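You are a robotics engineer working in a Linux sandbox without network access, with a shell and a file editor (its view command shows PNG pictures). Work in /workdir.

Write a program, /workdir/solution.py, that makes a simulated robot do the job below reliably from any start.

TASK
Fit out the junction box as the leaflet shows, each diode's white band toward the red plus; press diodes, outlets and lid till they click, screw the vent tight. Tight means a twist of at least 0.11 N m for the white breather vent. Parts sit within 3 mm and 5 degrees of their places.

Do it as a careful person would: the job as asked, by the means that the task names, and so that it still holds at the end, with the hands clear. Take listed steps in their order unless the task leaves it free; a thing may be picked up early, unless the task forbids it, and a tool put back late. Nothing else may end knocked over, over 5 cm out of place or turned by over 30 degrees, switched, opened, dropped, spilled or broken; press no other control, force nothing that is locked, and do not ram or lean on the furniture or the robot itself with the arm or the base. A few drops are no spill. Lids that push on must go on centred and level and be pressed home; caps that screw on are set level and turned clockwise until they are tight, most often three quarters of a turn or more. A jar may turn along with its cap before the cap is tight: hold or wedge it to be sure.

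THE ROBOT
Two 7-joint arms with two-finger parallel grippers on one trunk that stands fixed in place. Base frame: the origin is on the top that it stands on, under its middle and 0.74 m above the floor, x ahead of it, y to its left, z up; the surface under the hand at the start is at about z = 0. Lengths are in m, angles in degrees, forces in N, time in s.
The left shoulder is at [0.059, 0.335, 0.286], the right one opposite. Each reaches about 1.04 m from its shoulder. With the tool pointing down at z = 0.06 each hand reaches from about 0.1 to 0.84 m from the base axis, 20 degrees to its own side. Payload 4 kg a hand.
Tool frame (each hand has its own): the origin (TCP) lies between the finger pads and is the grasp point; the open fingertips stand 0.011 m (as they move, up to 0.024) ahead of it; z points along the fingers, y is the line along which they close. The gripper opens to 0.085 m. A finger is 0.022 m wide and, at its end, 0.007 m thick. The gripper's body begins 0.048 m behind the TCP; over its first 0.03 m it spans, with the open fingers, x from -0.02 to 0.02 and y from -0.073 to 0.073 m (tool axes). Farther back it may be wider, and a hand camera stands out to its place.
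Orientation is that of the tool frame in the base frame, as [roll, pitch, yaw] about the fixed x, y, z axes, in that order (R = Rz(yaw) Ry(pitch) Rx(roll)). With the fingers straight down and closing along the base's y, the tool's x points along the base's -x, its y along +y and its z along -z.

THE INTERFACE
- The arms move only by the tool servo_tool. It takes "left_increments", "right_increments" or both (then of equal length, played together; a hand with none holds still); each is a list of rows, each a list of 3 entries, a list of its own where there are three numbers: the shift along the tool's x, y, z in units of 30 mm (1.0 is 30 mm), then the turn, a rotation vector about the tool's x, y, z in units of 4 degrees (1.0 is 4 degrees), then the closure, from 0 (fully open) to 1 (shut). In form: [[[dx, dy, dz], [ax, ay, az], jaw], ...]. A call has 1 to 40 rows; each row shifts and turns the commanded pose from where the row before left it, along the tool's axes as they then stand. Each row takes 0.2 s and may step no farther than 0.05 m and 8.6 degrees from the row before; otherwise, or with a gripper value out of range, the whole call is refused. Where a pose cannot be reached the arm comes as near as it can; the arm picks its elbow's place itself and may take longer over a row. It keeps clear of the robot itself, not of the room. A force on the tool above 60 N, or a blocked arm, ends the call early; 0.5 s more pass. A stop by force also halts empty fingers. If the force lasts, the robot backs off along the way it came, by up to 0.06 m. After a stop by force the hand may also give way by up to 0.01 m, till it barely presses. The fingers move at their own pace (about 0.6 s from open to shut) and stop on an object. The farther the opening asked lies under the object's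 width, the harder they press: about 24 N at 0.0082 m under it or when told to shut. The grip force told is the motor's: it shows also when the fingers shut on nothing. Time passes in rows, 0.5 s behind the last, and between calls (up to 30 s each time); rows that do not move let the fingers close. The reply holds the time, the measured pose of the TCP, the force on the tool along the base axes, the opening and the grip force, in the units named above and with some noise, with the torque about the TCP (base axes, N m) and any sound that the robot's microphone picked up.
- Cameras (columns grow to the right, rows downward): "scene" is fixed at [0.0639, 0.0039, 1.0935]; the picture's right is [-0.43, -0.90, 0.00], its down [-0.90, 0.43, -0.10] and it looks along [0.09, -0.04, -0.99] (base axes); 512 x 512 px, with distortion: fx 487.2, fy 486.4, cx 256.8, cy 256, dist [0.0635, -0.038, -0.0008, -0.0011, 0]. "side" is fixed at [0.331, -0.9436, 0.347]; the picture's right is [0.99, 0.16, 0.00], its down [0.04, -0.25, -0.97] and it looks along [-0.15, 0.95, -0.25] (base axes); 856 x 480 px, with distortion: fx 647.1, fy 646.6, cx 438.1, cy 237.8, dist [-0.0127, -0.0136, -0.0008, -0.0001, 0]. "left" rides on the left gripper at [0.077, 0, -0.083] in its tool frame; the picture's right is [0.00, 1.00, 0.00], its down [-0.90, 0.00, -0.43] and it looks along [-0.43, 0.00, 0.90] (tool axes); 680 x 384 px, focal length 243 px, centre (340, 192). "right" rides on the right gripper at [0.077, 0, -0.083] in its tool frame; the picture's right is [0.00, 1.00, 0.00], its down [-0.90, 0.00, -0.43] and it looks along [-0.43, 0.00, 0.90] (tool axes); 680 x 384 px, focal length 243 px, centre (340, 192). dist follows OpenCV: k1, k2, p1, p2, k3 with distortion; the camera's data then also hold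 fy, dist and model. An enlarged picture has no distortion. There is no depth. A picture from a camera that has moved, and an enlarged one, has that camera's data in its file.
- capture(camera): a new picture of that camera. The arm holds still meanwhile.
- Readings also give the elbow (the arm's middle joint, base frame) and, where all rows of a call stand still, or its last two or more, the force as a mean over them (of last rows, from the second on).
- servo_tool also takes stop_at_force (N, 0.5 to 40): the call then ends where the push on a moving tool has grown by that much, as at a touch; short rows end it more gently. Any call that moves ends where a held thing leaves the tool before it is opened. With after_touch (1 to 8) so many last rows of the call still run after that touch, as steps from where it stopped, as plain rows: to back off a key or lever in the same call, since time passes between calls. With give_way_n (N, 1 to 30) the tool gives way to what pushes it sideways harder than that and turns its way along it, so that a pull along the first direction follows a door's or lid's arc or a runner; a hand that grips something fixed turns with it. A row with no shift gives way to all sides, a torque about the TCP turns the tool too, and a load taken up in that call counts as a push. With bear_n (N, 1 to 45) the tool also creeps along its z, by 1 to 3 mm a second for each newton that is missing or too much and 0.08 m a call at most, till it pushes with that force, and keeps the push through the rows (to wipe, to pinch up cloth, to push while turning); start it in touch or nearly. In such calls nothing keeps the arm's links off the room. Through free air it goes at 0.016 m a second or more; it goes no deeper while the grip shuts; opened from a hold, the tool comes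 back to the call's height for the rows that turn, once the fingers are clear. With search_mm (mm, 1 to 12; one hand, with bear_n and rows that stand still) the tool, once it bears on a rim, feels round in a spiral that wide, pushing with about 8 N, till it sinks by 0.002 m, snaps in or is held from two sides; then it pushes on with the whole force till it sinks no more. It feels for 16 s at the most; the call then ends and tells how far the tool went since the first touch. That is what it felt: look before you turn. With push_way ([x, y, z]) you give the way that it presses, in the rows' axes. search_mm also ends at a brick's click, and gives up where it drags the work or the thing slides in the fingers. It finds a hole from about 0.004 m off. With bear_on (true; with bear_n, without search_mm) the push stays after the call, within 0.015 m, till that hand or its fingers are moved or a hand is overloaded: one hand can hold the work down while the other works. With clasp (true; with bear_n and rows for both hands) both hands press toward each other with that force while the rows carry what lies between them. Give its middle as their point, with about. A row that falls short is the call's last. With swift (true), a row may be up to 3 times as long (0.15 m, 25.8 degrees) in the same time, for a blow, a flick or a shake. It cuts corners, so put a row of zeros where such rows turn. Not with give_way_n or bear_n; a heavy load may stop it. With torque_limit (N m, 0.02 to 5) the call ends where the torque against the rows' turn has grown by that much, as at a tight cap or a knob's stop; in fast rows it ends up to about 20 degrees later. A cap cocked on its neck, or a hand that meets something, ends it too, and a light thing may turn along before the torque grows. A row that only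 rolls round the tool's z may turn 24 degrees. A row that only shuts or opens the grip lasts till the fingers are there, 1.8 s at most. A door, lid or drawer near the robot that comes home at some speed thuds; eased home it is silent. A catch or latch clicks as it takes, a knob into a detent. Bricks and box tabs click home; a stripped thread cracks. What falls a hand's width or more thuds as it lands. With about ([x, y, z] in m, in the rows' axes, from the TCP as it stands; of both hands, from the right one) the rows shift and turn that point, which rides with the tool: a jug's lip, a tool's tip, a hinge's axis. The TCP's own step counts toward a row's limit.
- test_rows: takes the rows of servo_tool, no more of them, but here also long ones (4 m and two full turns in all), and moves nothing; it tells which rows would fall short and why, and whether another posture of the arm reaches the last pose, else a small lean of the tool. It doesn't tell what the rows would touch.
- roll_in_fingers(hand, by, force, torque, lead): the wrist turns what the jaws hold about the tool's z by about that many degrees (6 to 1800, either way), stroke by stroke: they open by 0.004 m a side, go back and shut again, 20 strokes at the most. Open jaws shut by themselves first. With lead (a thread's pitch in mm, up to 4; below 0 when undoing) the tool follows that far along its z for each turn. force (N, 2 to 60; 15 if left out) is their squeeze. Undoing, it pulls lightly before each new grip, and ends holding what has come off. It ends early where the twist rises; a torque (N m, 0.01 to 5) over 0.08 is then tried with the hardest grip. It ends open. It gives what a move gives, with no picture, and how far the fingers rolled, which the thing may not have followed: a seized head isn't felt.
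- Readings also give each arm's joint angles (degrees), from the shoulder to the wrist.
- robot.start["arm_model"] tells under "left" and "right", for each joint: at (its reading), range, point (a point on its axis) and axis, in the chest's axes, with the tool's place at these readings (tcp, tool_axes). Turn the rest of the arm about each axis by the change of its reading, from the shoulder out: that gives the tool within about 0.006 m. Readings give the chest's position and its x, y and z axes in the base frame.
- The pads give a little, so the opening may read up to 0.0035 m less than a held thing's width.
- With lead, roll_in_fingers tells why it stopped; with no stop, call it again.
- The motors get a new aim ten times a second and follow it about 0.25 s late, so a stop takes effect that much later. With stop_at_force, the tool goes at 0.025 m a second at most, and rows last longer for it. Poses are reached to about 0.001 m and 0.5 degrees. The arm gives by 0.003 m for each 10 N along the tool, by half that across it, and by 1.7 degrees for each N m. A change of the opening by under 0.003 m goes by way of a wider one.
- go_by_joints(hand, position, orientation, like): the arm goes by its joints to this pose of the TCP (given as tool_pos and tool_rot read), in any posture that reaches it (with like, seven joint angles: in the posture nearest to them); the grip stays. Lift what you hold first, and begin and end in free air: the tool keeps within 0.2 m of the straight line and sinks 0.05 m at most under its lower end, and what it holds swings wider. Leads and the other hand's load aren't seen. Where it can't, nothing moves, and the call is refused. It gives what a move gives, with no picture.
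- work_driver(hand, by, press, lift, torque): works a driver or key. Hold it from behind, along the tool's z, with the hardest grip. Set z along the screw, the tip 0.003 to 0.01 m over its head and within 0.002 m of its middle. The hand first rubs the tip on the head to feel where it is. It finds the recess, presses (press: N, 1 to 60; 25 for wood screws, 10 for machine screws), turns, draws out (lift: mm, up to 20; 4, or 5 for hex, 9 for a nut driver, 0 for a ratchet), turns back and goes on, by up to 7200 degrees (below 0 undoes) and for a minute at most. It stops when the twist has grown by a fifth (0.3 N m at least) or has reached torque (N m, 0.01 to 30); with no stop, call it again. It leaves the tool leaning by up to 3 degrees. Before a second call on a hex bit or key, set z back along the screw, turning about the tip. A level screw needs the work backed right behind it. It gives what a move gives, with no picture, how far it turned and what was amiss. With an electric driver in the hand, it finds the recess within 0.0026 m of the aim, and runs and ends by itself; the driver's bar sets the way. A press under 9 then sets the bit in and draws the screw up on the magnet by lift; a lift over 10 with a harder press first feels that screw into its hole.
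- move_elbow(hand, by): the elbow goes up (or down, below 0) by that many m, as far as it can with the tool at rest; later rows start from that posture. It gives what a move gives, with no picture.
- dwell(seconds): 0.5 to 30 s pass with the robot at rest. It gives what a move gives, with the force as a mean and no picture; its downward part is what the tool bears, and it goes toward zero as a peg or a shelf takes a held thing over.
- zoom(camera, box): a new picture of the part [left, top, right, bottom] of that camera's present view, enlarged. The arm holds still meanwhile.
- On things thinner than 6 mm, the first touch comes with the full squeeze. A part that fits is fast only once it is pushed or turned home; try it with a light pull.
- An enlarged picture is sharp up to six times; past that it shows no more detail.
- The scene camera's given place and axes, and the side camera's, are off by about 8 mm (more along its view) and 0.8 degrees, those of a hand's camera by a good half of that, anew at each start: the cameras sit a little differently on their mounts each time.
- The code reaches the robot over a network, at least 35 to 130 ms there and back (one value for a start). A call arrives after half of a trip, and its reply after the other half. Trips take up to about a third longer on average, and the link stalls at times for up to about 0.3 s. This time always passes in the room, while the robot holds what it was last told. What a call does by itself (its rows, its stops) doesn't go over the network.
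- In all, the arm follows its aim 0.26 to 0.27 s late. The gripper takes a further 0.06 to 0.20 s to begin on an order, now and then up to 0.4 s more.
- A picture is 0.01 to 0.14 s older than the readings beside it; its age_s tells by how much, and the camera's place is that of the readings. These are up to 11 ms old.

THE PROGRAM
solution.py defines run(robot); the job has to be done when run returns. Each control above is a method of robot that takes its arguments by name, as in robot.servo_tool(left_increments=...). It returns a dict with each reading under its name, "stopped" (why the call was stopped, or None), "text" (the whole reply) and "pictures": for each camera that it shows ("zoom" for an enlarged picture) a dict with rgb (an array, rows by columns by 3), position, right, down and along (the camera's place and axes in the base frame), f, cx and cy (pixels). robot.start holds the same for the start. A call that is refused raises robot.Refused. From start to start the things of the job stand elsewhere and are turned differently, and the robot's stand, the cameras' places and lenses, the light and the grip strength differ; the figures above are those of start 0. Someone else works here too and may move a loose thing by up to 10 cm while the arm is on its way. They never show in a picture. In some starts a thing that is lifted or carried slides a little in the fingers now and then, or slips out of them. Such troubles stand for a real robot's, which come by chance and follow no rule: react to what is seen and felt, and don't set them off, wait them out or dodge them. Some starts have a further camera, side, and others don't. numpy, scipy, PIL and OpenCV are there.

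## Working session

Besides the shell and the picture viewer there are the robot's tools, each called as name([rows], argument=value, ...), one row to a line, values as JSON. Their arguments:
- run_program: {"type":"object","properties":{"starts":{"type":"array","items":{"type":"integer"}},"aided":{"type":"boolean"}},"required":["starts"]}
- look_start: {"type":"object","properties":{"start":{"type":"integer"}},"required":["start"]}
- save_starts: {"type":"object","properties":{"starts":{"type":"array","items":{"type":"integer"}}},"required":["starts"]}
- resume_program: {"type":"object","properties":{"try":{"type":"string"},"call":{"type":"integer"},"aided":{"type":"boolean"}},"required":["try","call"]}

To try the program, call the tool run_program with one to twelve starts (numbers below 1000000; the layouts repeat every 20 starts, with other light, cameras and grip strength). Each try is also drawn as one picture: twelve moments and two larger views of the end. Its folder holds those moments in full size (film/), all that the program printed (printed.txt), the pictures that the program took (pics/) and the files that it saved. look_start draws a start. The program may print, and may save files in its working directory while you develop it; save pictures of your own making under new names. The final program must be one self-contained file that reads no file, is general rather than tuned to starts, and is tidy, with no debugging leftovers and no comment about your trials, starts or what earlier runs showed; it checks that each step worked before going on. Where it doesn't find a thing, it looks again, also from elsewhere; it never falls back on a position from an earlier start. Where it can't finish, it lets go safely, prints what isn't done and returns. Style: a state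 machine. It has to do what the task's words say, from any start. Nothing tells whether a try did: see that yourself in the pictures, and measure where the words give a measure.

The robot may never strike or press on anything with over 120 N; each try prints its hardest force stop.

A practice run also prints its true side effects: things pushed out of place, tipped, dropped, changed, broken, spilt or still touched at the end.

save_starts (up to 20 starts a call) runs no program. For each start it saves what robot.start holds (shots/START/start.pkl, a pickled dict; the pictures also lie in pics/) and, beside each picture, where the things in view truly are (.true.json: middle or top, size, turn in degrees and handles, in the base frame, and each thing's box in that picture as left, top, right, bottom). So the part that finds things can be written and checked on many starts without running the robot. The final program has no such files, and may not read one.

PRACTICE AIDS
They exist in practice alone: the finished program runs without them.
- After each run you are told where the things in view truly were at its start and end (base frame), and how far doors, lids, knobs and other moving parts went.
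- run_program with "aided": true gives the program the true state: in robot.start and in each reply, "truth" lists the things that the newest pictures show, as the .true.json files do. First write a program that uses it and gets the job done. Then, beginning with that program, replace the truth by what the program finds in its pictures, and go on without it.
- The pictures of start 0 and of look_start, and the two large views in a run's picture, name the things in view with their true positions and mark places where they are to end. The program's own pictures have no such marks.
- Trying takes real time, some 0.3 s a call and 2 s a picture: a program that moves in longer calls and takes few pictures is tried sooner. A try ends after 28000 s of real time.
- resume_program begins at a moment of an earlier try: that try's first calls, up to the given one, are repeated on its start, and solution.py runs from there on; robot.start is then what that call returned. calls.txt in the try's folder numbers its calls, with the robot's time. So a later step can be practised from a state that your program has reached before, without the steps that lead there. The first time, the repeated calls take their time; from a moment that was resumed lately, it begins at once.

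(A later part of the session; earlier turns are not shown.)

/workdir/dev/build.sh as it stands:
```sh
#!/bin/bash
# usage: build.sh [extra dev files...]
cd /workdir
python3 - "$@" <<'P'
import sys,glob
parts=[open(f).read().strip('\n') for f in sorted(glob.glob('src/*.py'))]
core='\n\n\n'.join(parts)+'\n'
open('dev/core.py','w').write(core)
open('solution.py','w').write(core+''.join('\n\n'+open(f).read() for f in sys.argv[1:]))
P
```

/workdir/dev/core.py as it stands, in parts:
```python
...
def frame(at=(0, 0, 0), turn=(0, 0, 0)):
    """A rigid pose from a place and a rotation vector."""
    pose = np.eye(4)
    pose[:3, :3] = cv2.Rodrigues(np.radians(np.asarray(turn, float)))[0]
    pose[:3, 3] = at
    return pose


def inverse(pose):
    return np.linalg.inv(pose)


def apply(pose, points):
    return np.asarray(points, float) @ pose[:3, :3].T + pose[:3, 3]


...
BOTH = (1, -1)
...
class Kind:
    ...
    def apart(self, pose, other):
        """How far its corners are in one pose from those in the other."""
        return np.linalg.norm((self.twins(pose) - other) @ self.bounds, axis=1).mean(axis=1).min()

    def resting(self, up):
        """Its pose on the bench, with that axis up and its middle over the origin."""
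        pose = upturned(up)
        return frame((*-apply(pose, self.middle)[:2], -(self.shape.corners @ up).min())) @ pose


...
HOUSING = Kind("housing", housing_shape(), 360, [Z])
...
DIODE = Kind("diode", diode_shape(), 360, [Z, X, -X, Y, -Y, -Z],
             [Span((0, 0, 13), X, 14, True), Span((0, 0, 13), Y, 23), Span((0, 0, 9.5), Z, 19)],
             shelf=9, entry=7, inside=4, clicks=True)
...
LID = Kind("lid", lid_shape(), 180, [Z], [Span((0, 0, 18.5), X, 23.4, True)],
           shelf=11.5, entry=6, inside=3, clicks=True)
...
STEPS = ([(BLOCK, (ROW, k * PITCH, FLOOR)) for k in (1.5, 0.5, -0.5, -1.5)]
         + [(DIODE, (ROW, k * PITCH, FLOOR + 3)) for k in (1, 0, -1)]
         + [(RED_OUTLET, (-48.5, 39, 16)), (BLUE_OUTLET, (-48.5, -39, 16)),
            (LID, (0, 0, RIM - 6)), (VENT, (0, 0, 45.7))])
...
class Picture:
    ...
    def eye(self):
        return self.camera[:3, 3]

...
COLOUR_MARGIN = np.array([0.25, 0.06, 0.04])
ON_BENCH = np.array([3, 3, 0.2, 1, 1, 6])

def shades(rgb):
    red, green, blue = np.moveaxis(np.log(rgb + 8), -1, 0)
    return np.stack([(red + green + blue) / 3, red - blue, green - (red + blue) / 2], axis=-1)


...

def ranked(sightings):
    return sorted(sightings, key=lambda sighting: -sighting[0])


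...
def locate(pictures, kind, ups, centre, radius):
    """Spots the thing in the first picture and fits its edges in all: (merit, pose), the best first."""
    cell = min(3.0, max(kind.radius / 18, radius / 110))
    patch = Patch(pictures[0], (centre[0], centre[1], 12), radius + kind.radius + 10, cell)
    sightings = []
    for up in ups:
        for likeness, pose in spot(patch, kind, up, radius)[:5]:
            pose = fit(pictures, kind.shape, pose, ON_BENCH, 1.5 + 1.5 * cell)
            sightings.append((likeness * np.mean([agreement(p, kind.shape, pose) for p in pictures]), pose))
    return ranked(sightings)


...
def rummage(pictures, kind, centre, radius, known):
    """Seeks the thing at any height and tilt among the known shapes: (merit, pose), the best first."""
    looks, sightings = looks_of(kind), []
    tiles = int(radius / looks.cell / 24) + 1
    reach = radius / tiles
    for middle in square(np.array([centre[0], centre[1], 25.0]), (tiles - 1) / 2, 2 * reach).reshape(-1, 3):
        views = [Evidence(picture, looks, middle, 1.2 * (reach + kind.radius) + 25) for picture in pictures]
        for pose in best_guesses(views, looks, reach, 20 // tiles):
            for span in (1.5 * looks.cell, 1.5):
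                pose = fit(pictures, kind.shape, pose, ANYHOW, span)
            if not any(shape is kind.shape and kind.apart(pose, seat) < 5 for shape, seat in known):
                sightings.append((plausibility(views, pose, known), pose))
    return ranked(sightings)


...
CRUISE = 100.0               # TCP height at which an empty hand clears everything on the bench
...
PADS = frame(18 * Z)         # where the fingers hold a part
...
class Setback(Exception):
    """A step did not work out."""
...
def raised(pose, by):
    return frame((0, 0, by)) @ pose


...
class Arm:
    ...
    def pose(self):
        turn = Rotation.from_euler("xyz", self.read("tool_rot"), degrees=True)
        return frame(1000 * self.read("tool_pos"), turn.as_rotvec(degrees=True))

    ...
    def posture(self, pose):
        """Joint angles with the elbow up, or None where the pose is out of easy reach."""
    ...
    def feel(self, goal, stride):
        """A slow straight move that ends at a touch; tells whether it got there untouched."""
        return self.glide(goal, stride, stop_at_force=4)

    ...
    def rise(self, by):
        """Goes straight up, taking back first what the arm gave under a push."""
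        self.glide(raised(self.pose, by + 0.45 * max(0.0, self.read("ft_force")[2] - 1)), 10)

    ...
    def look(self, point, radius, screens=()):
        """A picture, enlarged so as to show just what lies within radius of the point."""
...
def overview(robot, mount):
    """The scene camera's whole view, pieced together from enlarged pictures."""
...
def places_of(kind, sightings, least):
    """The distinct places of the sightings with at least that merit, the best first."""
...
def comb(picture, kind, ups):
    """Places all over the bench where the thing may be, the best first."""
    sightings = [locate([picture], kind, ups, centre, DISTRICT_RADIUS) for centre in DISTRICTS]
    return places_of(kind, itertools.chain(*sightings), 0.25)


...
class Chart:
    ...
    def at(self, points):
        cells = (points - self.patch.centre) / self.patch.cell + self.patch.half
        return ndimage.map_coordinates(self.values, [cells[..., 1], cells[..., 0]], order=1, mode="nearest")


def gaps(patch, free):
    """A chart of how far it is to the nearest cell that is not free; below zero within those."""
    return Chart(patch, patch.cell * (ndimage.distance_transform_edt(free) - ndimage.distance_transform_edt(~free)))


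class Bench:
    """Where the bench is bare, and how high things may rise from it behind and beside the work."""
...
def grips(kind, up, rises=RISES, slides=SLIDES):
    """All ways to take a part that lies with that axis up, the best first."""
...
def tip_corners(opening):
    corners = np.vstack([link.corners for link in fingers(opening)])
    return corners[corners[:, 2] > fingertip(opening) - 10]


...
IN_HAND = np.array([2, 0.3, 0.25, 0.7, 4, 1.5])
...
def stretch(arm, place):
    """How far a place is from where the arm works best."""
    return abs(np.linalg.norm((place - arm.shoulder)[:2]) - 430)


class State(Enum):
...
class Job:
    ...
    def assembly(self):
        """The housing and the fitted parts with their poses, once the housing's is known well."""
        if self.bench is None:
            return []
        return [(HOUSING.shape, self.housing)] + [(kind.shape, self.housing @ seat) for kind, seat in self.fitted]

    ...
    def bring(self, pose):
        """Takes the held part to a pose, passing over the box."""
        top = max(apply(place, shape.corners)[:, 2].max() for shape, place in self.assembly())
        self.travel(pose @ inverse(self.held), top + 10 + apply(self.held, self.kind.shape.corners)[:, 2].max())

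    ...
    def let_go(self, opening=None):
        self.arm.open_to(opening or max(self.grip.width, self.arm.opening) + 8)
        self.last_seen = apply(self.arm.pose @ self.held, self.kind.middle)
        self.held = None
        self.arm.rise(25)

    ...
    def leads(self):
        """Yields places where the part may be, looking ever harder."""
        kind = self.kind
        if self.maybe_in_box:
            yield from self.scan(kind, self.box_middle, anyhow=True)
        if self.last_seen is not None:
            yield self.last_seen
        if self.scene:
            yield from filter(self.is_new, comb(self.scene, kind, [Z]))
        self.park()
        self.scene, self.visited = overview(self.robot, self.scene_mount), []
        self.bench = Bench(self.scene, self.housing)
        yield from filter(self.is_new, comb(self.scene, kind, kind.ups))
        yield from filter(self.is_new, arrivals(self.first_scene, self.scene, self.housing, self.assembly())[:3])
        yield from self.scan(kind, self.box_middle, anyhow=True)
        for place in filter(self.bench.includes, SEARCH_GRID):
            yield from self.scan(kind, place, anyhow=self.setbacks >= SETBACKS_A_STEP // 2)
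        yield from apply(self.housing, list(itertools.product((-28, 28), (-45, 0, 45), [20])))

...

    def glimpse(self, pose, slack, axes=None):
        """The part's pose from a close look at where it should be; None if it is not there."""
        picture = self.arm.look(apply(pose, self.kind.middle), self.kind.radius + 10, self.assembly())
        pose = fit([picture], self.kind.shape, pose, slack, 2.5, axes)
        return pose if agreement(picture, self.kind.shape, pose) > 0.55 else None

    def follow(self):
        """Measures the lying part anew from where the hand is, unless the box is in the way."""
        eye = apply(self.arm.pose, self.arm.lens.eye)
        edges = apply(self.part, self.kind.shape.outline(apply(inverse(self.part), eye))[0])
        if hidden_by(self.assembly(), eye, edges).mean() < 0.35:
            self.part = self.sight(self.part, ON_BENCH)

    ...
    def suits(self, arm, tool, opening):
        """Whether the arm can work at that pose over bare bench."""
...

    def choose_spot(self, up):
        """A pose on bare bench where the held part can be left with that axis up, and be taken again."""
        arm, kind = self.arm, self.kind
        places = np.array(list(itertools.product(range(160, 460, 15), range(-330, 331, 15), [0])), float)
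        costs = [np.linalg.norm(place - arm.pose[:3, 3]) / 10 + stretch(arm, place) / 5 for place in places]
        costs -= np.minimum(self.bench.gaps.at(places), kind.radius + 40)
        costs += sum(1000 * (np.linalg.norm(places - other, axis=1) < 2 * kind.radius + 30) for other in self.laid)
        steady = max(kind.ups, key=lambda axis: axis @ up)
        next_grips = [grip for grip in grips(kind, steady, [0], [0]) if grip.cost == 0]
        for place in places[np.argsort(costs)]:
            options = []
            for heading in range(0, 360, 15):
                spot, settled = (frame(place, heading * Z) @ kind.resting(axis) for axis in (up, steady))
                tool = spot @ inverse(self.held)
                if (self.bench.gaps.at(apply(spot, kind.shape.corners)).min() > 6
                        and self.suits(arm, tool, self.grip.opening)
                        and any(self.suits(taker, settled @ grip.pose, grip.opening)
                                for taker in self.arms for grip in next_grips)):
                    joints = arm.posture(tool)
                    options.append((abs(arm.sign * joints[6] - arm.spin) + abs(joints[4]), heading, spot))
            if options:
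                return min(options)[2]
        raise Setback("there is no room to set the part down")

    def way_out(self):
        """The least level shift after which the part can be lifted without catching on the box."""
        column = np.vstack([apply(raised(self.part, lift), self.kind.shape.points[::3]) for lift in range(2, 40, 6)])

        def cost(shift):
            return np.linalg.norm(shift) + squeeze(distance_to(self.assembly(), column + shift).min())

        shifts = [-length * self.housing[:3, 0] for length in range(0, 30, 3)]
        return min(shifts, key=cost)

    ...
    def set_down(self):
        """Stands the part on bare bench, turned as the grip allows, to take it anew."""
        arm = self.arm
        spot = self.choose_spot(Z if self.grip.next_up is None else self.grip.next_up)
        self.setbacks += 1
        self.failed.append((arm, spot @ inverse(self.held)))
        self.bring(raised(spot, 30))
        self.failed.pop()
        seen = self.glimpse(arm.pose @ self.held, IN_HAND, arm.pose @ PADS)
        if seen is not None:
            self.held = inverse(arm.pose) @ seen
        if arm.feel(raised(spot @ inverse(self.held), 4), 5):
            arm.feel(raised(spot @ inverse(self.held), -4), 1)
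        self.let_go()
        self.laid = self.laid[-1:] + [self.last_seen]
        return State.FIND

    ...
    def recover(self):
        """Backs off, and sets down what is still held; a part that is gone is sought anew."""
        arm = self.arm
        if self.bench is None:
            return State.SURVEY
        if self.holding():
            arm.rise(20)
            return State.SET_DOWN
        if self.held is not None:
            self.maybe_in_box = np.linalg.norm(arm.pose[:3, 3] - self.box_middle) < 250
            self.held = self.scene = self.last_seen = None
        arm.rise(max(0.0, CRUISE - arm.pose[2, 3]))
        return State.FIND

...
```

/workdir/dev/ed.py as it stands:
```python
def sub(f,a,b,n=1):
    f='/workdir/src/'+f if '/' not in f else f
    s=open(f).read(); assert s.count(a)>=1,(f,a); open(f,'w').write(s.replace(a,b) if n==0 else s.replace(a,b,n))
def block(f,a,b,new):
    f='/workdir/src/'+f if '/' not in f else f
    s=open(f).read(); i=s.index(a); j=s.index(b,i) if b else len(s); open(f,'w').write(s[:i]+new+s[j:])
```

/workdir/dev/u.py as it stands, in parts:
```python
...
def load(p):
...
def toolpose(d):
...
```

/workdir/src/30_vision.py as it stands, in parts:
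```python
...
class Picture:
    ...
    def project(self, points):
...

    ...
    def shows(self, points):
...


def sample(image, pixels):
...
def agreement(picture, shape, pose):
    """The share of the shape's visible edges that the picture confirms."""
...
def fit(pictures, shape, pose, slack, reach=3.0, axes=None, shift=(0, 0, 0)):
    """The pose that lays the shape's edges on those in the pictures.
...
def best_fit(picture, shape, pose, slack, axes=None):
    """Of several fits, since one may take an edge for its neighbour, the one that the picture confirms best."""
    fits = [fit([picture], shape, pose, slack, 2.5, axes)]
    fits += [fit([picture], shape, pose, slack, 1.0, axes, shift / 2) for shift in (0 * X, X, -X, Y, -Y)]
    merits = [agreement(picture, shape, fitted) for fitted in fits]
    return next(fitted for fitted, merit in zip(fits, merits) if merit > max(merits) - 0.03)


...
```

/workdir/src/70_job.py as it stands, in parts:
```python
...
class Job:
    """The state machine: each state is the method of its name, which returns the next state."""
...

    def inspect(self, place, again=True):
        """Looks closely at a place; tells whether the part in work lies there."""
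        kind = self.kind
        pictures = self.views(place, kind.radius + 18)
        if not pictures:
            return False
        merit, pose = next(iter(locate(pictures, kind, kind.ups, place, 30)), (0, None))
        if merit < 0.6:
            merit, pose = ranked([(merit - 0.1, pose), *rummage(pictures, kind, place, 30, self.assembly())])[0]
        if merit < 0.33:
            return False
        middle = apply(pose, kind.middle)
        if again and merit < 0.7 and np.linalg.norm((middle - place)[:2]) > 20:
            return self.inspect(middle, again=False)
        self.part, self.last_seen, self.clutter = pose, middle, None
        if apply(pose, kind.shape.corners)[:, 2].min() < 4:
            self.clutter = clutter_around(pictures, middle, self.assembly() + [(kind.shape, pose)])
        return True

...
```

```bash
cd /workdir && cat > /tmp/e.py <<'E'
from ed import *
sub('30_vision.py','max(merits) - 0.03','max(merits) - 0.06')
sub('70_job.py','pose = fit([picture], self.kind.shape, pose, slack, 2.5, axes)','pose = best_fit(picture, self.kind.shape, pose, slack, axes)')
sub('70_job.py','''        return pose if agreement(picture, self.kind.shape, pose) > 0.55 else None''',
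'''        there = agreement(picture, self.kind.shape, pose) > 0.55 and has_hue([picture], self.kind.shape, pose)
        return pose if there else None''')
sub('35_find.py','''ON_BENCH = ''','''HUES = {"red": 1, "blue": -1}    # the sign of each one's warmth
ON_BENCH = ''')
sub('35_find.py','''def ranked(''','''def has_hue(pictures, shape, pose):
    """Whether what lies at the pose is red where the shape is red, and blue where it is blue."""
    balance = 0.0
    for picture, prism in itertools.product(pictures, shape.solids):
        if prism.colour in HUES:
            points = apply(pose, [(prism.corners + prism.corners.mean(axis=0)) / 2])
            tints = shades(sample(picture.rgb, picture.project(points)))[picture.shows(points)]
            balance += HUES[prism.colour] * tints[:, 1].sum() / len(prism.corners)
    return balance >= 0


def ranked(''')
sub('35_find.py','''            sightings.append((likeness * np.mean(''','''            if has_hue(pictures, kind.shape, pose):
                sightings.append((likeness * np.mean(''')
sub('37_stray.py','''            if not any(shape is kind.shape and kind.apart(pose, seat) < 5 for shape, seat in known):
''','''            fitted = any(shape is kind.shape and kind.apart(pose, seat) < 5 for shape, seat in known)
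            if has_hue(pictures, kind.shape, pose) and not fitted:
''')
sub('70_job.py','''        if self.scene:
            yield from filter(self.is_new, comb(self.scene, kind, [Z]))
''','''        elif self.scene:
            yield from itertools.islice(filter(self.is_new, comb(self.scene, kind, [Z])), 1)
''')
block('70_job.py','    def choose_spot(self, up):','    def way_out(','''    def spots_at(self, place, up):
        """Yields the poses at a place in which the held part can be left with that axis up, and be taken again."""
        kind = self.kind
        steady = max(kind.ups, key=lambda axis: axis @ up)
        next_grips = [grip for grip in grips(kind, steady, [0], [0]) if grip.cost == 0]
        for heading in range(0, 360, 15):
            spot, settled = (frame(place, heading * Z) @ kind.resting(axis) for axis in (up, steady))
            if (self.bench.gaps.at(apply(spot, kind.shape.corners)).min() > 6
                    and self.suits(self.arm, self.touchdown(spot), self.grip.opening)
                    and any(self.suits(taker, settled @ grip.pose, grip.opening)
                            for taker in self.arms for grip in next_grips)):
                yield spot

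    def touchdown(self, spot):
        """The tool with the held part at that spot, or as near it as the fingertips let it come."""
        tool = spot @ inverse(self.held)
        return raised(tool, max(0.0, 1.5 - apply(tool, tip_corners(self.grip.opening))[:, 2].min()))

    def choose_spot(self):
        """A spot on bare bench for the held part: turned as the grip intends, or else as it hangs."""
        arm, kind = self.arm, self.kind
        places = np.array(list(itertools.product(range(160, 460, 15), range(-330, 331, 15), [0])), float)
        costs = [np.linalg.norm(place - arm.pose[:3, 3]) / 10 + stretch(arm, place) / 5 for place in places]
        costs -= np.minimum(self.bench.gaps.at(places), kind.radius + 40)
        costs += sum(1000 * (np.linalg.norm(places - other, axis=1) < 2 * kind.radius + 30) for other in self.laid)

        def turning(spot):
            joints = arm.posture(self.touchdown(spot))
            return abs(arm.sign * joints[6] - arm.spin) + abs(joints[4])

        for up in (Z if self.grip.next_up is None else self.grip.next_up, -self.held[2, :3]):
            for place in places[np.argsort(costs)]:
                spots = list(self.spots_at(place, up))
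                if spots:
                    return min(spots, key=turning)
        raise Setback("there is no room to set the part down")

''')
block('70_job.py','        spot = self.choose_spot(Z if','        self.let_go()\n        self.laid','''        spot = self.choose_spot()
        self.setbacks += 1
        self.failed.append((arm, self.touchdown(spot)))
        self.bring(raised(spot, 30))
        self.failed.pop()
        seen = self.glimpse(arm.pose @ self.held, IN_HAND, arm.pose @ PADS)
        if seen is not None:
            self.held = inverse(arm.pose) @ seen
        if arm.feel(raised(self.touchdown(spot), 4), 5):
            arm.feel(raised(self.touchdown(spot), -4), 1)
''')
sub('70_job.py','''            arm.rise(20)
            return State.SET_DOWN''','''            arm.rise(np.clip(CRUISE - arm.pose[2, 3], 0, 20))
            return State.SET_DOWN''')
E
PYTHONPATH=/workdir/dev python3 /tmp/e.py && dev/build.sh && cd dev && cat > t20.py <<'E'
import pickle,glob,sys,time,cv2,numpy as np,itertools
import core as C, u
K={k.name:k for k in (C.RED_OUTLET,C.BLUE_OUTLET)}
def bal(pictures, shape, pose):
    balance = 0.0
    for picture, prism in itertools.product(pictures, shape.solids):
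        if prism.colour in C.HUES:
            points = C.apply(pose, [(prism.corners + prism.corners.mean(axis=0)) / 2])
            tints = C.shades(C.sample(picture.rgb, picture.project(points)))[picture.shows(points)]
            balance += C.HUES[prism.colour] * tints[:, 1].sum() / len(prism.corners)
    return balance
out=[]
for run in sorted(glob.glob('../runs/02[0-5]_start*/snaps.pkl')+glob.glob('../runs/034_start*/snaps.pkl')):
    run=run[:-10]
    L=pickle.load(open(run+'/log.pkl','rb')); S=pickle.load(open(run+'/snaps.pkl','rb'))
    for d in L:
        if not d.get('fits') or d['fits'][0][0] not in K or d['cam']=='scene': continue
        d['rgb']=cv2.imdecode(d['rgb'],1)[:,:,::-1].copy()
        s=S[max(n for n in S if n<=d['n'])]; mount,lens,_=s['arms'][d['cam']=='right']
        p=u.pic(d,mount); tool=u.toolpose(d); p.given=tool@lens
        p.screens+=[(C.HOUSING.shape,s['housing'])]+[(C.STEPS[i][0].shape,s['housing']@se) for i,se in enumerate(s['seats'])]
        name,q=d['fits'][0]; k=K[name]
        ag=C.agreement(p,k.shape,q)
        if ag>.55:
            b=bal([p],k.shape,q); out.append((name,d['tag'],b))
            assert C.has_hue([p],k.shape,q)==(b>=0)
            if b<.8: print(run[-11:],d['n'],name,d['tag'],round(ag,2),round(b,2))
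for n in sorted({x[:2] for x in out}):
    a=np.array([x[2] for x in out if x[:2]==n]); print(n,len(a),np.percentile(a,[0,5,50,100]))
E
OMP_NUM_THREADS=1 python3 t20.py
```

```text
/020_start0 352 red outlet check 0.95 0.0
/020_start0 407 blue outlet check 0.82 0.0
020_start14 352 red outlet check 0.88 0.2
020_start14 411 blue outlet check 0.86 0.0
/020_start8 560 red outlet find 0.79 -3.09
/020_start8 563 red outlet find 0.79 -2.42
/020_start8 681 red outlet find 0.73 -3.43
/020_start8 684 red outlet find 0.78 -2.45
/020_start8 687 red outlet find 0.78 -3.49
/020_start8 690 red outlet find 0.76 -2.43
021_start22 505 red outlet check 0.88 0.0
021_start22 557 blue outlet check 0.9 0.0
021_start23 400 red outlet check 0.88 0.0
021_start24 629 red outlet check 0.88 0.0
021_start24 659 blue outlet check 0.89 0.0
021_start31 944 red outlet find 0.69 0.0
022_start25 661 red outlet check 0.94 0.0
022_start25 708 blue outlet check 0.91 0.0
022_start27 491 blue outlet check 0.93 0.0
022_start28 897 red outlet check 0.91 0.0
022_start28 942 blue outlet check 0.92 0.0
022_start31 577 red outlet check 0.9 0.0
022_start31 649 blue outlet check 0.94 0.0
022_start32 463 red outlet check 0.91 0.0
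022_start32 548 blue outlet check 0.92 0.0
022_start35 565 red outlet check 0.9 0.0
022_start35 611 blue outlet check 0.9 0.0
024_start40 286 red outlet check 0.89 0.0
024_start40 326 blue outlet check 0.89 0.3
024_start41 415 red outlet check 0.96 0.0
024_start41 451 blue outlet check 0.94 0.0
024_start42 279 red outlet check 0.92 0.0
024_start42 317 blue outlet check 0.88 0.0
024_start43 348 red outlet check 0.94 0.0
024_start43 387 blue outlet check 0.9 0.26
024_start44 310 red outlet check 0.91 0.0
024_start44 348 blue outlet check 0.94 0.0
024_start45 325 red outlet check 0.97 0.0
024_start45 361 blue outlet check 0.93 0.0
024_start46 324 red outlet check 0.87 0.0
024_start46 361 blue outlet check 0.9 0.0
024_start47 298 red outlet check 0.93 0.0
024_start47 330 blue outlet check 0.9 0.0
024_start50 311 red outlet check 0.9 0.0
024_start50 345 blue outlet check 0.95 0.0
024_start52 479 red outlet check 0.96 0.0
024_start52 576 blue outlet check 0.92 0.0
025_start54 288 red outlet check 0.89 0.0
025_start54 325 blue outlet check 0.89 0.0
025_start55 278 red outlet check 0.95 0.0
025_start55 316 blue outlet check 0.94 0.0
025_start61 347 red outlet check 0.92 0.0
025_start61 385 blue outlet check 0.91 0.0
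025_start62 340 red outlet check 0.95 0.0
025_start62 381 blue outlet check 0.92 0.0
025_start66 314 red outlet check 0.95 0.0
025_start66 353 blue outlet check 0.93 0.0
025_start69 361 red outlet check 0.91 0.0
025_start69 425 blue outlet check 0.95 0.0
025_start71 347 red outlet check 0.91 0.0
025_start71 381 blue outlet check 0.92 0.0
025_start74 389 red outlet check 0.97 0.0
025_start74 421 blue outlet check 0.91 0.0
025_start77 292 red outlet check 0.93 0.0
025_start77 367 blue outlet check 0.93 0.0
025_start78 510 red outlet check 0.87 0.0
025_start78 545 blue outlet check 0.84 0.0
034_start74 524 red outlet check 0.91 0.42
034_start74 557 blue outlet check 0.89 0.0
034_start77 363 blue outlet check 0.92 0.0
034_start86 287 red outlet check 0.95 0.0
034_start86 323 blue outlet check 0.91 0.0
('blue outlet', 'carry') 35 [2.686 2.966 3.688 4.18 ]
('blue outlet', 'check') 33 [0.    0.    0.    0.301]
('blue outlet', 'find') 114 [2.242 2.76  3.392 4.445]
('blue outlet', 'pick') 216 [2.548 2.753 3.503 4.424]
('blue outlet', 'set_down') 14 [2.922 2.924 3.17  4.323]
('red outlet', 'carry') 35 [3.248 3.47  4.681 5.442]
('red outlet', 'check') 34 [0.    0.    0.    0.857]
('red outlet', 'find') 153 [-3.491  2.743  3.969  6.022]
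('red outlet', 'pick') 233 [2.516 3.082 3.886 5.144]
('red outlet', 'set_down') 15 [2.73  3.069 3.94  5.361]
```

```bash
cd /workdir && cat > /tmp/e.py <<'E'
from ed import *
block('35_find.py','def has_hue(','def ranked(','''def has_hue(pictures, shape, pose):
    """Whether what lies at the pose is red where the shape is red, and blue where it is blue."""
    hued, balance = [prism for prism in shape.solids if prism.colour in HUES], 0.0
    for picture, prism in itertools.product(pictures, hued):
        points = apply(pose, [(prism.corners + prism.corners.mean(axis=0)) / 2])
        tints = shades(sample(picture.rgb, picture.project(points)))[picture.shows(points)]
        balance += HUES[prism.colour] * tints[:, 1].sum() / len(prism.corners)
    return not hued or balance > 0.4


''')
E
PYTHONPATH=/workdir/dev python3 /tmp/e.py && dev/build.sh && cd dev && sed -i "s/if n<=d\['n'\]/if n<d['n']/; /assert/d" t20.py && cat > t21.py <<'E'
import json,glob,sys,cv2,numpy as np,itertools,re
import core as C,u
def rd(f):
    d=json.load(open(f[:-3]+'json')); d['rgb']=cv2.imread(f)[:,:,::-1]; return d
class Fake:
    def __init__(s,run):
        s.start={'pictures':{'scene':rd(run+'/pics/000_scene.png')}}; s.t=iter(sorted(glob.glob(run+'/pics/*_zoom.png')))
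    def zoom(s,**k): return {'pictures':{'zoom':rd(next(s.t))}}
def bal(pictures, shape, pose):
    balance = 0.0
    for picture, prism in itertools.product(pictures, shape.solids):
        if prism.colour in C.HUES:
            points = C.apply(pose, [(prism.corners + prism.corners.mean(axis=0)) / 2])
            tints = C.shades(C.sample(picture.rgb, picture.project(points)))[picture.shows(points)]
            balance += C.HUES[prism.colour] * tints[:, 1].sum() / len(prism.corners)
    return balance
if __name__=='__main__':
  C.has_hue=lambda *a:True
  for run in sorted(glob.glob('../runs/035*')):
    p=C.overview(Fake(run),np.eye(4))
    for k in (C.RED_OUTLET,C.BLUE_OUTLET):
        s=C.ranked(itertools.chain(*[C.locate([p],k,[C.Z],c,C.DISTRICT_RADIUS) for c in C.DISTRICTS]))
        print(run[-2:],k.name,[(round(float(m),2),round(float(bal([p],k.shape,q)),1)) for m,q in s if m>.25])
E
(OMP_NUM_THREADS=1 python3 t20.py >/tmp/a.txt & OMP_NUM_THREADS=1 python3 t21.py > /tmp/b.txt; wait); cat /tmp/a.txt /tmp/b.txt
```

```text
/020_start8 560 red outlet find 0.79 -3.09
/020_start8 563 red outlet find 0.79 -2.42
/020_start8 681 red outlet find 0.73 -3.43
/020_start8 684 red outlet find 0.78 -2.45
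/020_start8 687 red outlet find 0.78 -3.49
/020_start8 690 red outlet find 0.76 -2.43
021_start31 944 red outlet find 0.69 0.0
('blue outlet', 'carry') 35 [2.686 2.966 3.688 4.18 ]
('blue outlet', 'check') 33 [3.151 3.22  3.703 4.214]
('blue outlet', 'find') 114 [2.242 2.76  3.392 4.445]
('blue outlet', 'pick') 216 [2.548 2.753 3.503 4.424]
('blue outlet', 'set_down') 14 [2.922 2.924 3.17  4.323]
('red outlet', 'carry') 35 [3.248 3.47  4.681 5.442]
('red outlet', 'check') 34 [3.343 3.658 4.733 5.604]
('red outlet', 'find') 153 [-3.491  2.743  3.969  6.022]
('red outlet', 'pick') 233 [2.516 3.082 3.886 5.144]
('red outlet', 'set_down') 15 [2.73  3.069 3.94  5.361]
90 red outlet [(0.84, 3.9), (0.39, -3.2)]
90 blue outlet [(0.78, 3.2), (0.44, -3.9)]
91 red outlet [(0.8, 3.4), (0.34, -4.2)]
91 blue outlet [(0.72, 4.2), (0.42, -3.5)]
92 red outlet [(0.75, 4.5), (0.4, -3.3)]
92 blue outlet [(0.82, 3.2), (0.39, -4.4)]
93 red outlet [(0.54, 3.4)]
93 blue outlet [(0.68, 3.0)]
94 red outlet [(0.79, 4.4), (0.34, -2.5)]
94 blue outlet [(0.7, 2.5), (0.4, -4.4)]
95 red outlet [(0.76, 3.5), (0.32, -3.3)]
95 blue outlet [(0.63, 3.4), (0.4, -3.5)]
96 red outlet [(0.78, 4.4), (0.34, -3.0)]
96 blue outlet [(0.67, 2.9), (0.41, -4.4)]
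97 red outlet [(0.63, 3.3)]
97 blue outlet [(0.63, 3.4), (0.37, -3.3)]
98 red outlet [(0.73, 4.3), (0.38, -3.0)]
98 blue outlet [(0.79, 3.0), (0.37, -4.3)]
99 red outlet [(0.83, 3.8), (0.35, -3.1)]
99 blue outlet [(0.71, 3.1), (0.43, -3.8)]
```

```bash
cd /workdir && cat > /tmp/e.py <<'E'
from ed import *
sub('35_find.py','''def ranked(''','''def has_band(picture, pose):
    """Whether a diode at the pose is lighter at its banded end than at the other, as far as its top shows."""
    ends = apply(pose, [[(x, side * 9, DIODE.top) for x in (-3, 0, 3)] for side in BOTH])
    banded, plain = shades(sample(picture.rgb, picture.project(ends)))[..., 0].mean(axis=1)
    return banded > plain or pose[2, 2] < 0.9 or not picture.shows(ends).all()


def ranked(''')
block('70_job.py','    def glimpse(','    def follow(','''    def glimpse(self, pose, slack, axes=None):
        """The part's pose from a close look at where it should be; None if it is not there."""
        kind = self.kind
        picture = self.arm.look(apply(pose, kind.middle), kind.radius + 10, self.assembly())
        pose = best_fit(picture, kind.shape, pose, slack, axes)
        coloured = has_band(picture, pose) if kind is DIODE else has_hue([picture], kind.shape, pose)
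        return pose if coloured and agreement(picture, kind.shape, pose) > 0.55 else None

''')
E
PYTHONPATH=/workdir/dev python3 /tmp/e.py && dev/build.sh && cd dev && cat > t22.py <<'E'
import pickle,glob,sys,time,cv2,numpy as np,itertools
import core as C, u
K={k.name:k for k in (C.BLOCK,C.DIODE,C.RED_OUTLET,C.BLUE_OUTLET,C.LID,C.VENT)}
bands=[]
for run in sys.argv[1:]:
    L=u.load(run+'/log.pkl'); S=pickle.load(open(run+'/snaps.pkl','rb'))
    def P(d):
        s=S[max(n for n in S if n<d['n'])]; mount,lens,_=s['arms'][d['cam']=='right']
        p=u.pic(d,mount); tool=u.toolpose(d); p.given=tool@lens
        known=[(C.HOUSING.shape,s['housing'])]+[(C.STEPS[i][0].shape,s['housing']@se) for i,se in enumerate(s['seats'])]
        p.screens+=known; return p,known
    for d in L:
        if d['tag'] in ('pick','carry','check') and d.get('fits') and d['fits'][0][0]=='diode':
            p=P(d)[0]; q=d['fits'][0][1]
            if C.agreement(p,C.DIODE.shape,q)>.55: bands.append((C.has_band(p,q),C.has_band(p,q@C.frame(turn=180*C.Z))))
    F=[d for d in L if d['tag']=='find' and d.get('fits') and 'rum' not in d]; done=set()
    for a,b in zip(F[::2],F[1::2]):
        name,q=a['fits'][0]
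        if name in done: continue
        done.add(name)
        (p1,known),(p2,_)=P(a),P(b); row=[]
        for k in K.values():
            m=next(iter(C.locate([p1,p2],k,k.ups,a['place'],30)),(0,None))[0]
            r=next(iter(C.rummage([p1,p2],k,a['place'],30,known)),(0,None))[0]
            row.append('%s %.2f/%.2f'%(k.name[:4],m,r))
        print(run[-2:],name[:4],'|',', '.join(row),flush=True)
print(len(bands),np.mean(bands,axis=0))
E
(OMP_NUM_THREADS=1 timeout 570 python3 t22.py ../runs/024_start40 ../runs/024_start44 >/tmp/a.txt & OMP_NUM_THREADS=1 timeout 570 python3 t22.py ../runs/025_start54 ../runs/025_start62 > /tmp/b.txt; wait); cat /tmp/a.txt /tmp/b.txt
```

```text
40 term | term 0.79/1.01, diod 0.00/-0.18, red  0.00/0.00, blue 0.00/-0.54, lid 0.00/-0.45, vent 0.00/-0.25
40 diod | term 0.00/-0.20, diod 0.89/0.72, red  0.00/0.00, blue 0.00/-0.86, lid 0.00/-1.05, vent 0.15/0.21
40 red  | term 0.00/-0.71, diod 0.00/-0.12, red  0.77/0.76, blue 0.00/0.00, lid 0.00/-1.04, vent 0.00/-0.24
40 blue | term 0.00/-0.67, diod 0.00/-0.80, red  0.00/0.00, blue 0.79/0.89, lid 0.00/-0.95, vent 0.00/-0.76
40 lid | term 0.00/-0.31, diod 0.00/0.09, red  0.00/-0.47, blue 0.00/0.00, lid 0.87/1.32, vent 0.00/0.04
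40 vent | term 0.10/-0.03, diod 0.20/0.42, red  0.00/0.00, blue 0.05/-0.67, lid 0.00/-0.76, vent 0.78/1.26
44 term | term 0.79/0.95, diod 0.00/-0.77, red  0.00/0.00, blue 0.00/-0.81, lid 0.00/-1.05, vent 0.00/-0.72
54 term | term 0.74/0.83, diod 0.00/-0.79, red  0.00/0.00, blue 0.00/-0.83, lid 0.00/-0.98, vent 0.00/-0.76
54 diod | term 0.00/-0.74, diod 0.86/0.68, red  0.00/0.00, blue 0.00/-0.72, lid 0.02/-1.01, vent 0.08/0.18
54 red  | term 0.00/-0.66, diod 0.12/-0.10, red  0.81/0.91, blue 0.00/0.00, lid 0.00/-1.04, vent 0.00/-0.48
54 blue | term 0.00/-0.64, diod 0.04/-0.27, red  0.00/0.00, blue 0.77/0.96, lid 0.05/-0.87, vent 0.00/-0.54
54 lid | term 0.00/-0.34, diod 0.00/0.12, red  0.00/-0.46, blue 0.00/0.00, lid 0.83/1.26, vent 0.00/0.15
54 vent | term 0.15/-0.21, diod 0.31/0.29, red  0.00/0.00, blue 0.00/0.00, lid 0.00/-1.00, vent 0.85/1.19
62 term | term 0.70/0.84, diod 0.00/-0.20, red  0.00/0.00, blue 0.00/-0.83, lid 0.00/-0.88, vent 0.00/-0.73
```

```bash
cd /workdir && cat > /tmp/e.py <<'E'
from ed import *
sub('70_job.py','''        if merit < 0.33:
            return False
''','''        if merit < 0.33 or (merit < 0.6 and self.shows_another(pictures, apply(pose, kind.middle))):
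            return False
''')
sub('70_job.py','''    def inspect(''','''    def shows_another(self, pictures, place):
        """Whether what lies at the place is plainly a part of another kind."""
        return any(places_of(kind, locate(pictures, kind, kind.ups, place, 10), 0.6)
                   for kind in {kind for kind, _ in self.steps} - {self.kind, LID})

    def inspect(''')
E
PYTHONPATH=/workdir/dev python3 /tmp/e.py && dev/build.sh && ls shots | head -30 | tr '\n' ' '; cd dev && cat > t23.py <<'E'
import pickle,time,numpy as np,core as C,u
from t21 import Fake
S=pickle.load(open('../runs/036_start91/snaps.pkl','rb')); s=S[max(S)]
class R: start=pickle.load(open('../shots/11/start.pkl','rb'))
job=C.Job(R); job.housing=s['housing']; job.bench=C.Bench(C.overview(Fake('../runs/035_start91'),s['scene_mount']),job.housing)
rng=np.random.default_rng(1)
for k in (C.BLOCK,C.DIODE,C.RED_OUTLET,C.LID,C.VENT):
    job.steps=[(k,(0,0,0))]
    for tilt in (0,16,-16,35,-35,60,-60,90):
        job.arm=job.arms[rng.integers(2)]; job.grip=g=C.grips(k,C.Z)[0]
        job.held=C.PADS@C.frame((0,0,-1),tilt*C.Y)@C.inverse(C.PADS)@C.inverse(g.pose)
        t=time.time()
        try:
            sp=job.choose_spot(); tool=job.touchdown(sp); print(k.name,tilt,job.arm.name,sp[:3,3].round(),'up',sp[2,2].round(2),'tool',tool[2,2].round(2),'lifted',((tool@job.held)[2,3]-sp[2,3]).round(1),'%.1f s'%(time.time()-t))
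        except C.Setback as e: print(k.name,tilt,e,'%.1f s'%(time.time()-t))
E
OMP_NUM_THREADS=1 python3 t23.py
```

```text
0 1 10 11 12 13 14 15 16 17 18 19 2 3 4 5 6 7 8 9 terminal block 0 left [445. 330.   0.] up 1.0 tool -1.0 lifted -0.0 0.1 s
terminal block 16 right [190.  75.   0.] up 1.0 tool -0.96 lifted 1.4 0.1 s
terminal block -16 right [190.  75.   0.] up 1.0 tool -0.96 lifted 1.4 0.1 s
terminal block 35 right [190.  75.   0.] up 1.0 tool -0.82 lifted 4.2 0.1 s
terminal block -35 left [445. 330.   0.] up 1.0 tool -0.82 lifted 4.2 0.1 s
terminal block 60 left [158. -86.   8.] up 0.5 tool -1.0 lifted 0.0 14.7 s
terminal block -60 right [190.  75.   0.] up 1.0 tool -0.5 lifted 6.4 0.0 s
terminal block 90 right [186.  72.   9.] up 0.0 tool -1.0 lifted 0.0 15.1 s
diode 0 left [445. 330.   0.] up 1.0 tool -1.0 lifted 0.0 0.1 s
diode 16 left [445. 330.   0.] up 1.0 tool -0.96 lifted 0.0 0.1 s
diode -16 right [190.  75.   0.] up 1.0 tool -0.96 lifted 0.0 0.1 s
diode 35 left [445. 330.   0.] up 1.0 tool -0.82 lifted 0.0 0.1 s
diode -35 left [445. 330.   0.] up 1.0 tool -0.82 lifted 0.0 0.1 s
diode 60 right [183.  71.   8.] up 0.5 tool -1.0 lifted 0.0 14.5 s
diode -60 left [160. -90.   0.] up 1.0 tool -0.5 lifted 0.0 0.1 s
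diode 90 left [153. -83.  12.] up 0.0 tool -1.0 lifted 0.0 14.2 s
red outlet 0 right [161.  90.   0.] up 1.0 tool -1.0 lifted 0.0 0.1 s
red outlet 16 right [161.  90.   0.] up 1.0 tool -0.96 lifted 0.0 0.1 s
red outlet -16 left [ 161. -106.    0.] up 1.0 tool -0.96 lifted 0.0 0.1 s
red outlet 35 left [ 161. -104.    0.] up 1.0 tool -0.82 lifted -0.0 0.1 s
red outlet -35 right [161.  90.   0.] up 1.0 tool -0.82 lifted -0.0 0.1 s
red outlet 60 right [153.  86.  31.] up 0.5 tool -1.0 lifted 0.0 13.9 s
red outlet -60 right [159.  90.   0.] up 1.0 tool -0.5 lifted 0.0 0.0 s
red outlet 90 right [151.  85.  38.] up 0.0 tool -1.0 lifted 0.0 14.3 s
lid 0 right [160.  75.   0.] up 1.0 tool -1.0 lifted 0.0 0.1 s
lid 16 left [ 235. -165.    0.] up 1.0 tool -0.96 lifted 0.0 0.1 s
lid -16 left [ 235. -165.    0.] up 1.0 tool -0.96 lifted 0.0 0.1 s
lid 35 right [160.  75.   0.] up 1.0 tool -0.82 lifted 0.0 0.0 s
lid -35 left [ 235. -165.    0.] up 1.0 tool -0.82 lifted 0.0 0.0 s
lid 60 left [ 228. -158.   54.] up 0.5 tool -1.0 lifted 0.0 7.6 s
lid -60 left [ 235. -165.    0.] up 1.0 tool -0.5 lifted 0.0 0.0 s
lid 90 left [ 225. -160.   66.] up 0.0 tool -1.0 lifted 0.0 7.2 s
vent 0 right [190.  75.   0.] up 1.0 tool -1.0 lifted 0.0 0.1 s
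vent 16 left [445. 330.   0.] up 1.0 tool -0.96 lifted -0.0 0.1 s
vent -16 left [445. 330.   0.] up 1.0 tool -0.96 lifted -0.0 0.1 s
vent 35 left [445. 330.   0.] up 1.0 tool -0.82 lifted 0.0 0.1 s
vent -35 right [190.  75.   0.] up 1.0 tool -0.82 lifted 0.0 0.1 s
vent 60 left [438. 326.   6.] up 0.5 tool -1.0 lifted 0.0 16.6 s
vent -60 right [190.  75.   0.] up 1.0 tool -0.5 lifted 0.0 0.0 s
vent 90 left [437. 325.  11.] up 0.0 tool -1.0 lifted 0.0 17.4 s
```

```bash
cd /workdir && dev/build.sh dev/trace.py dev/watch.py && awk 'length>120' dev/core.py
```

```text
(no output)
```

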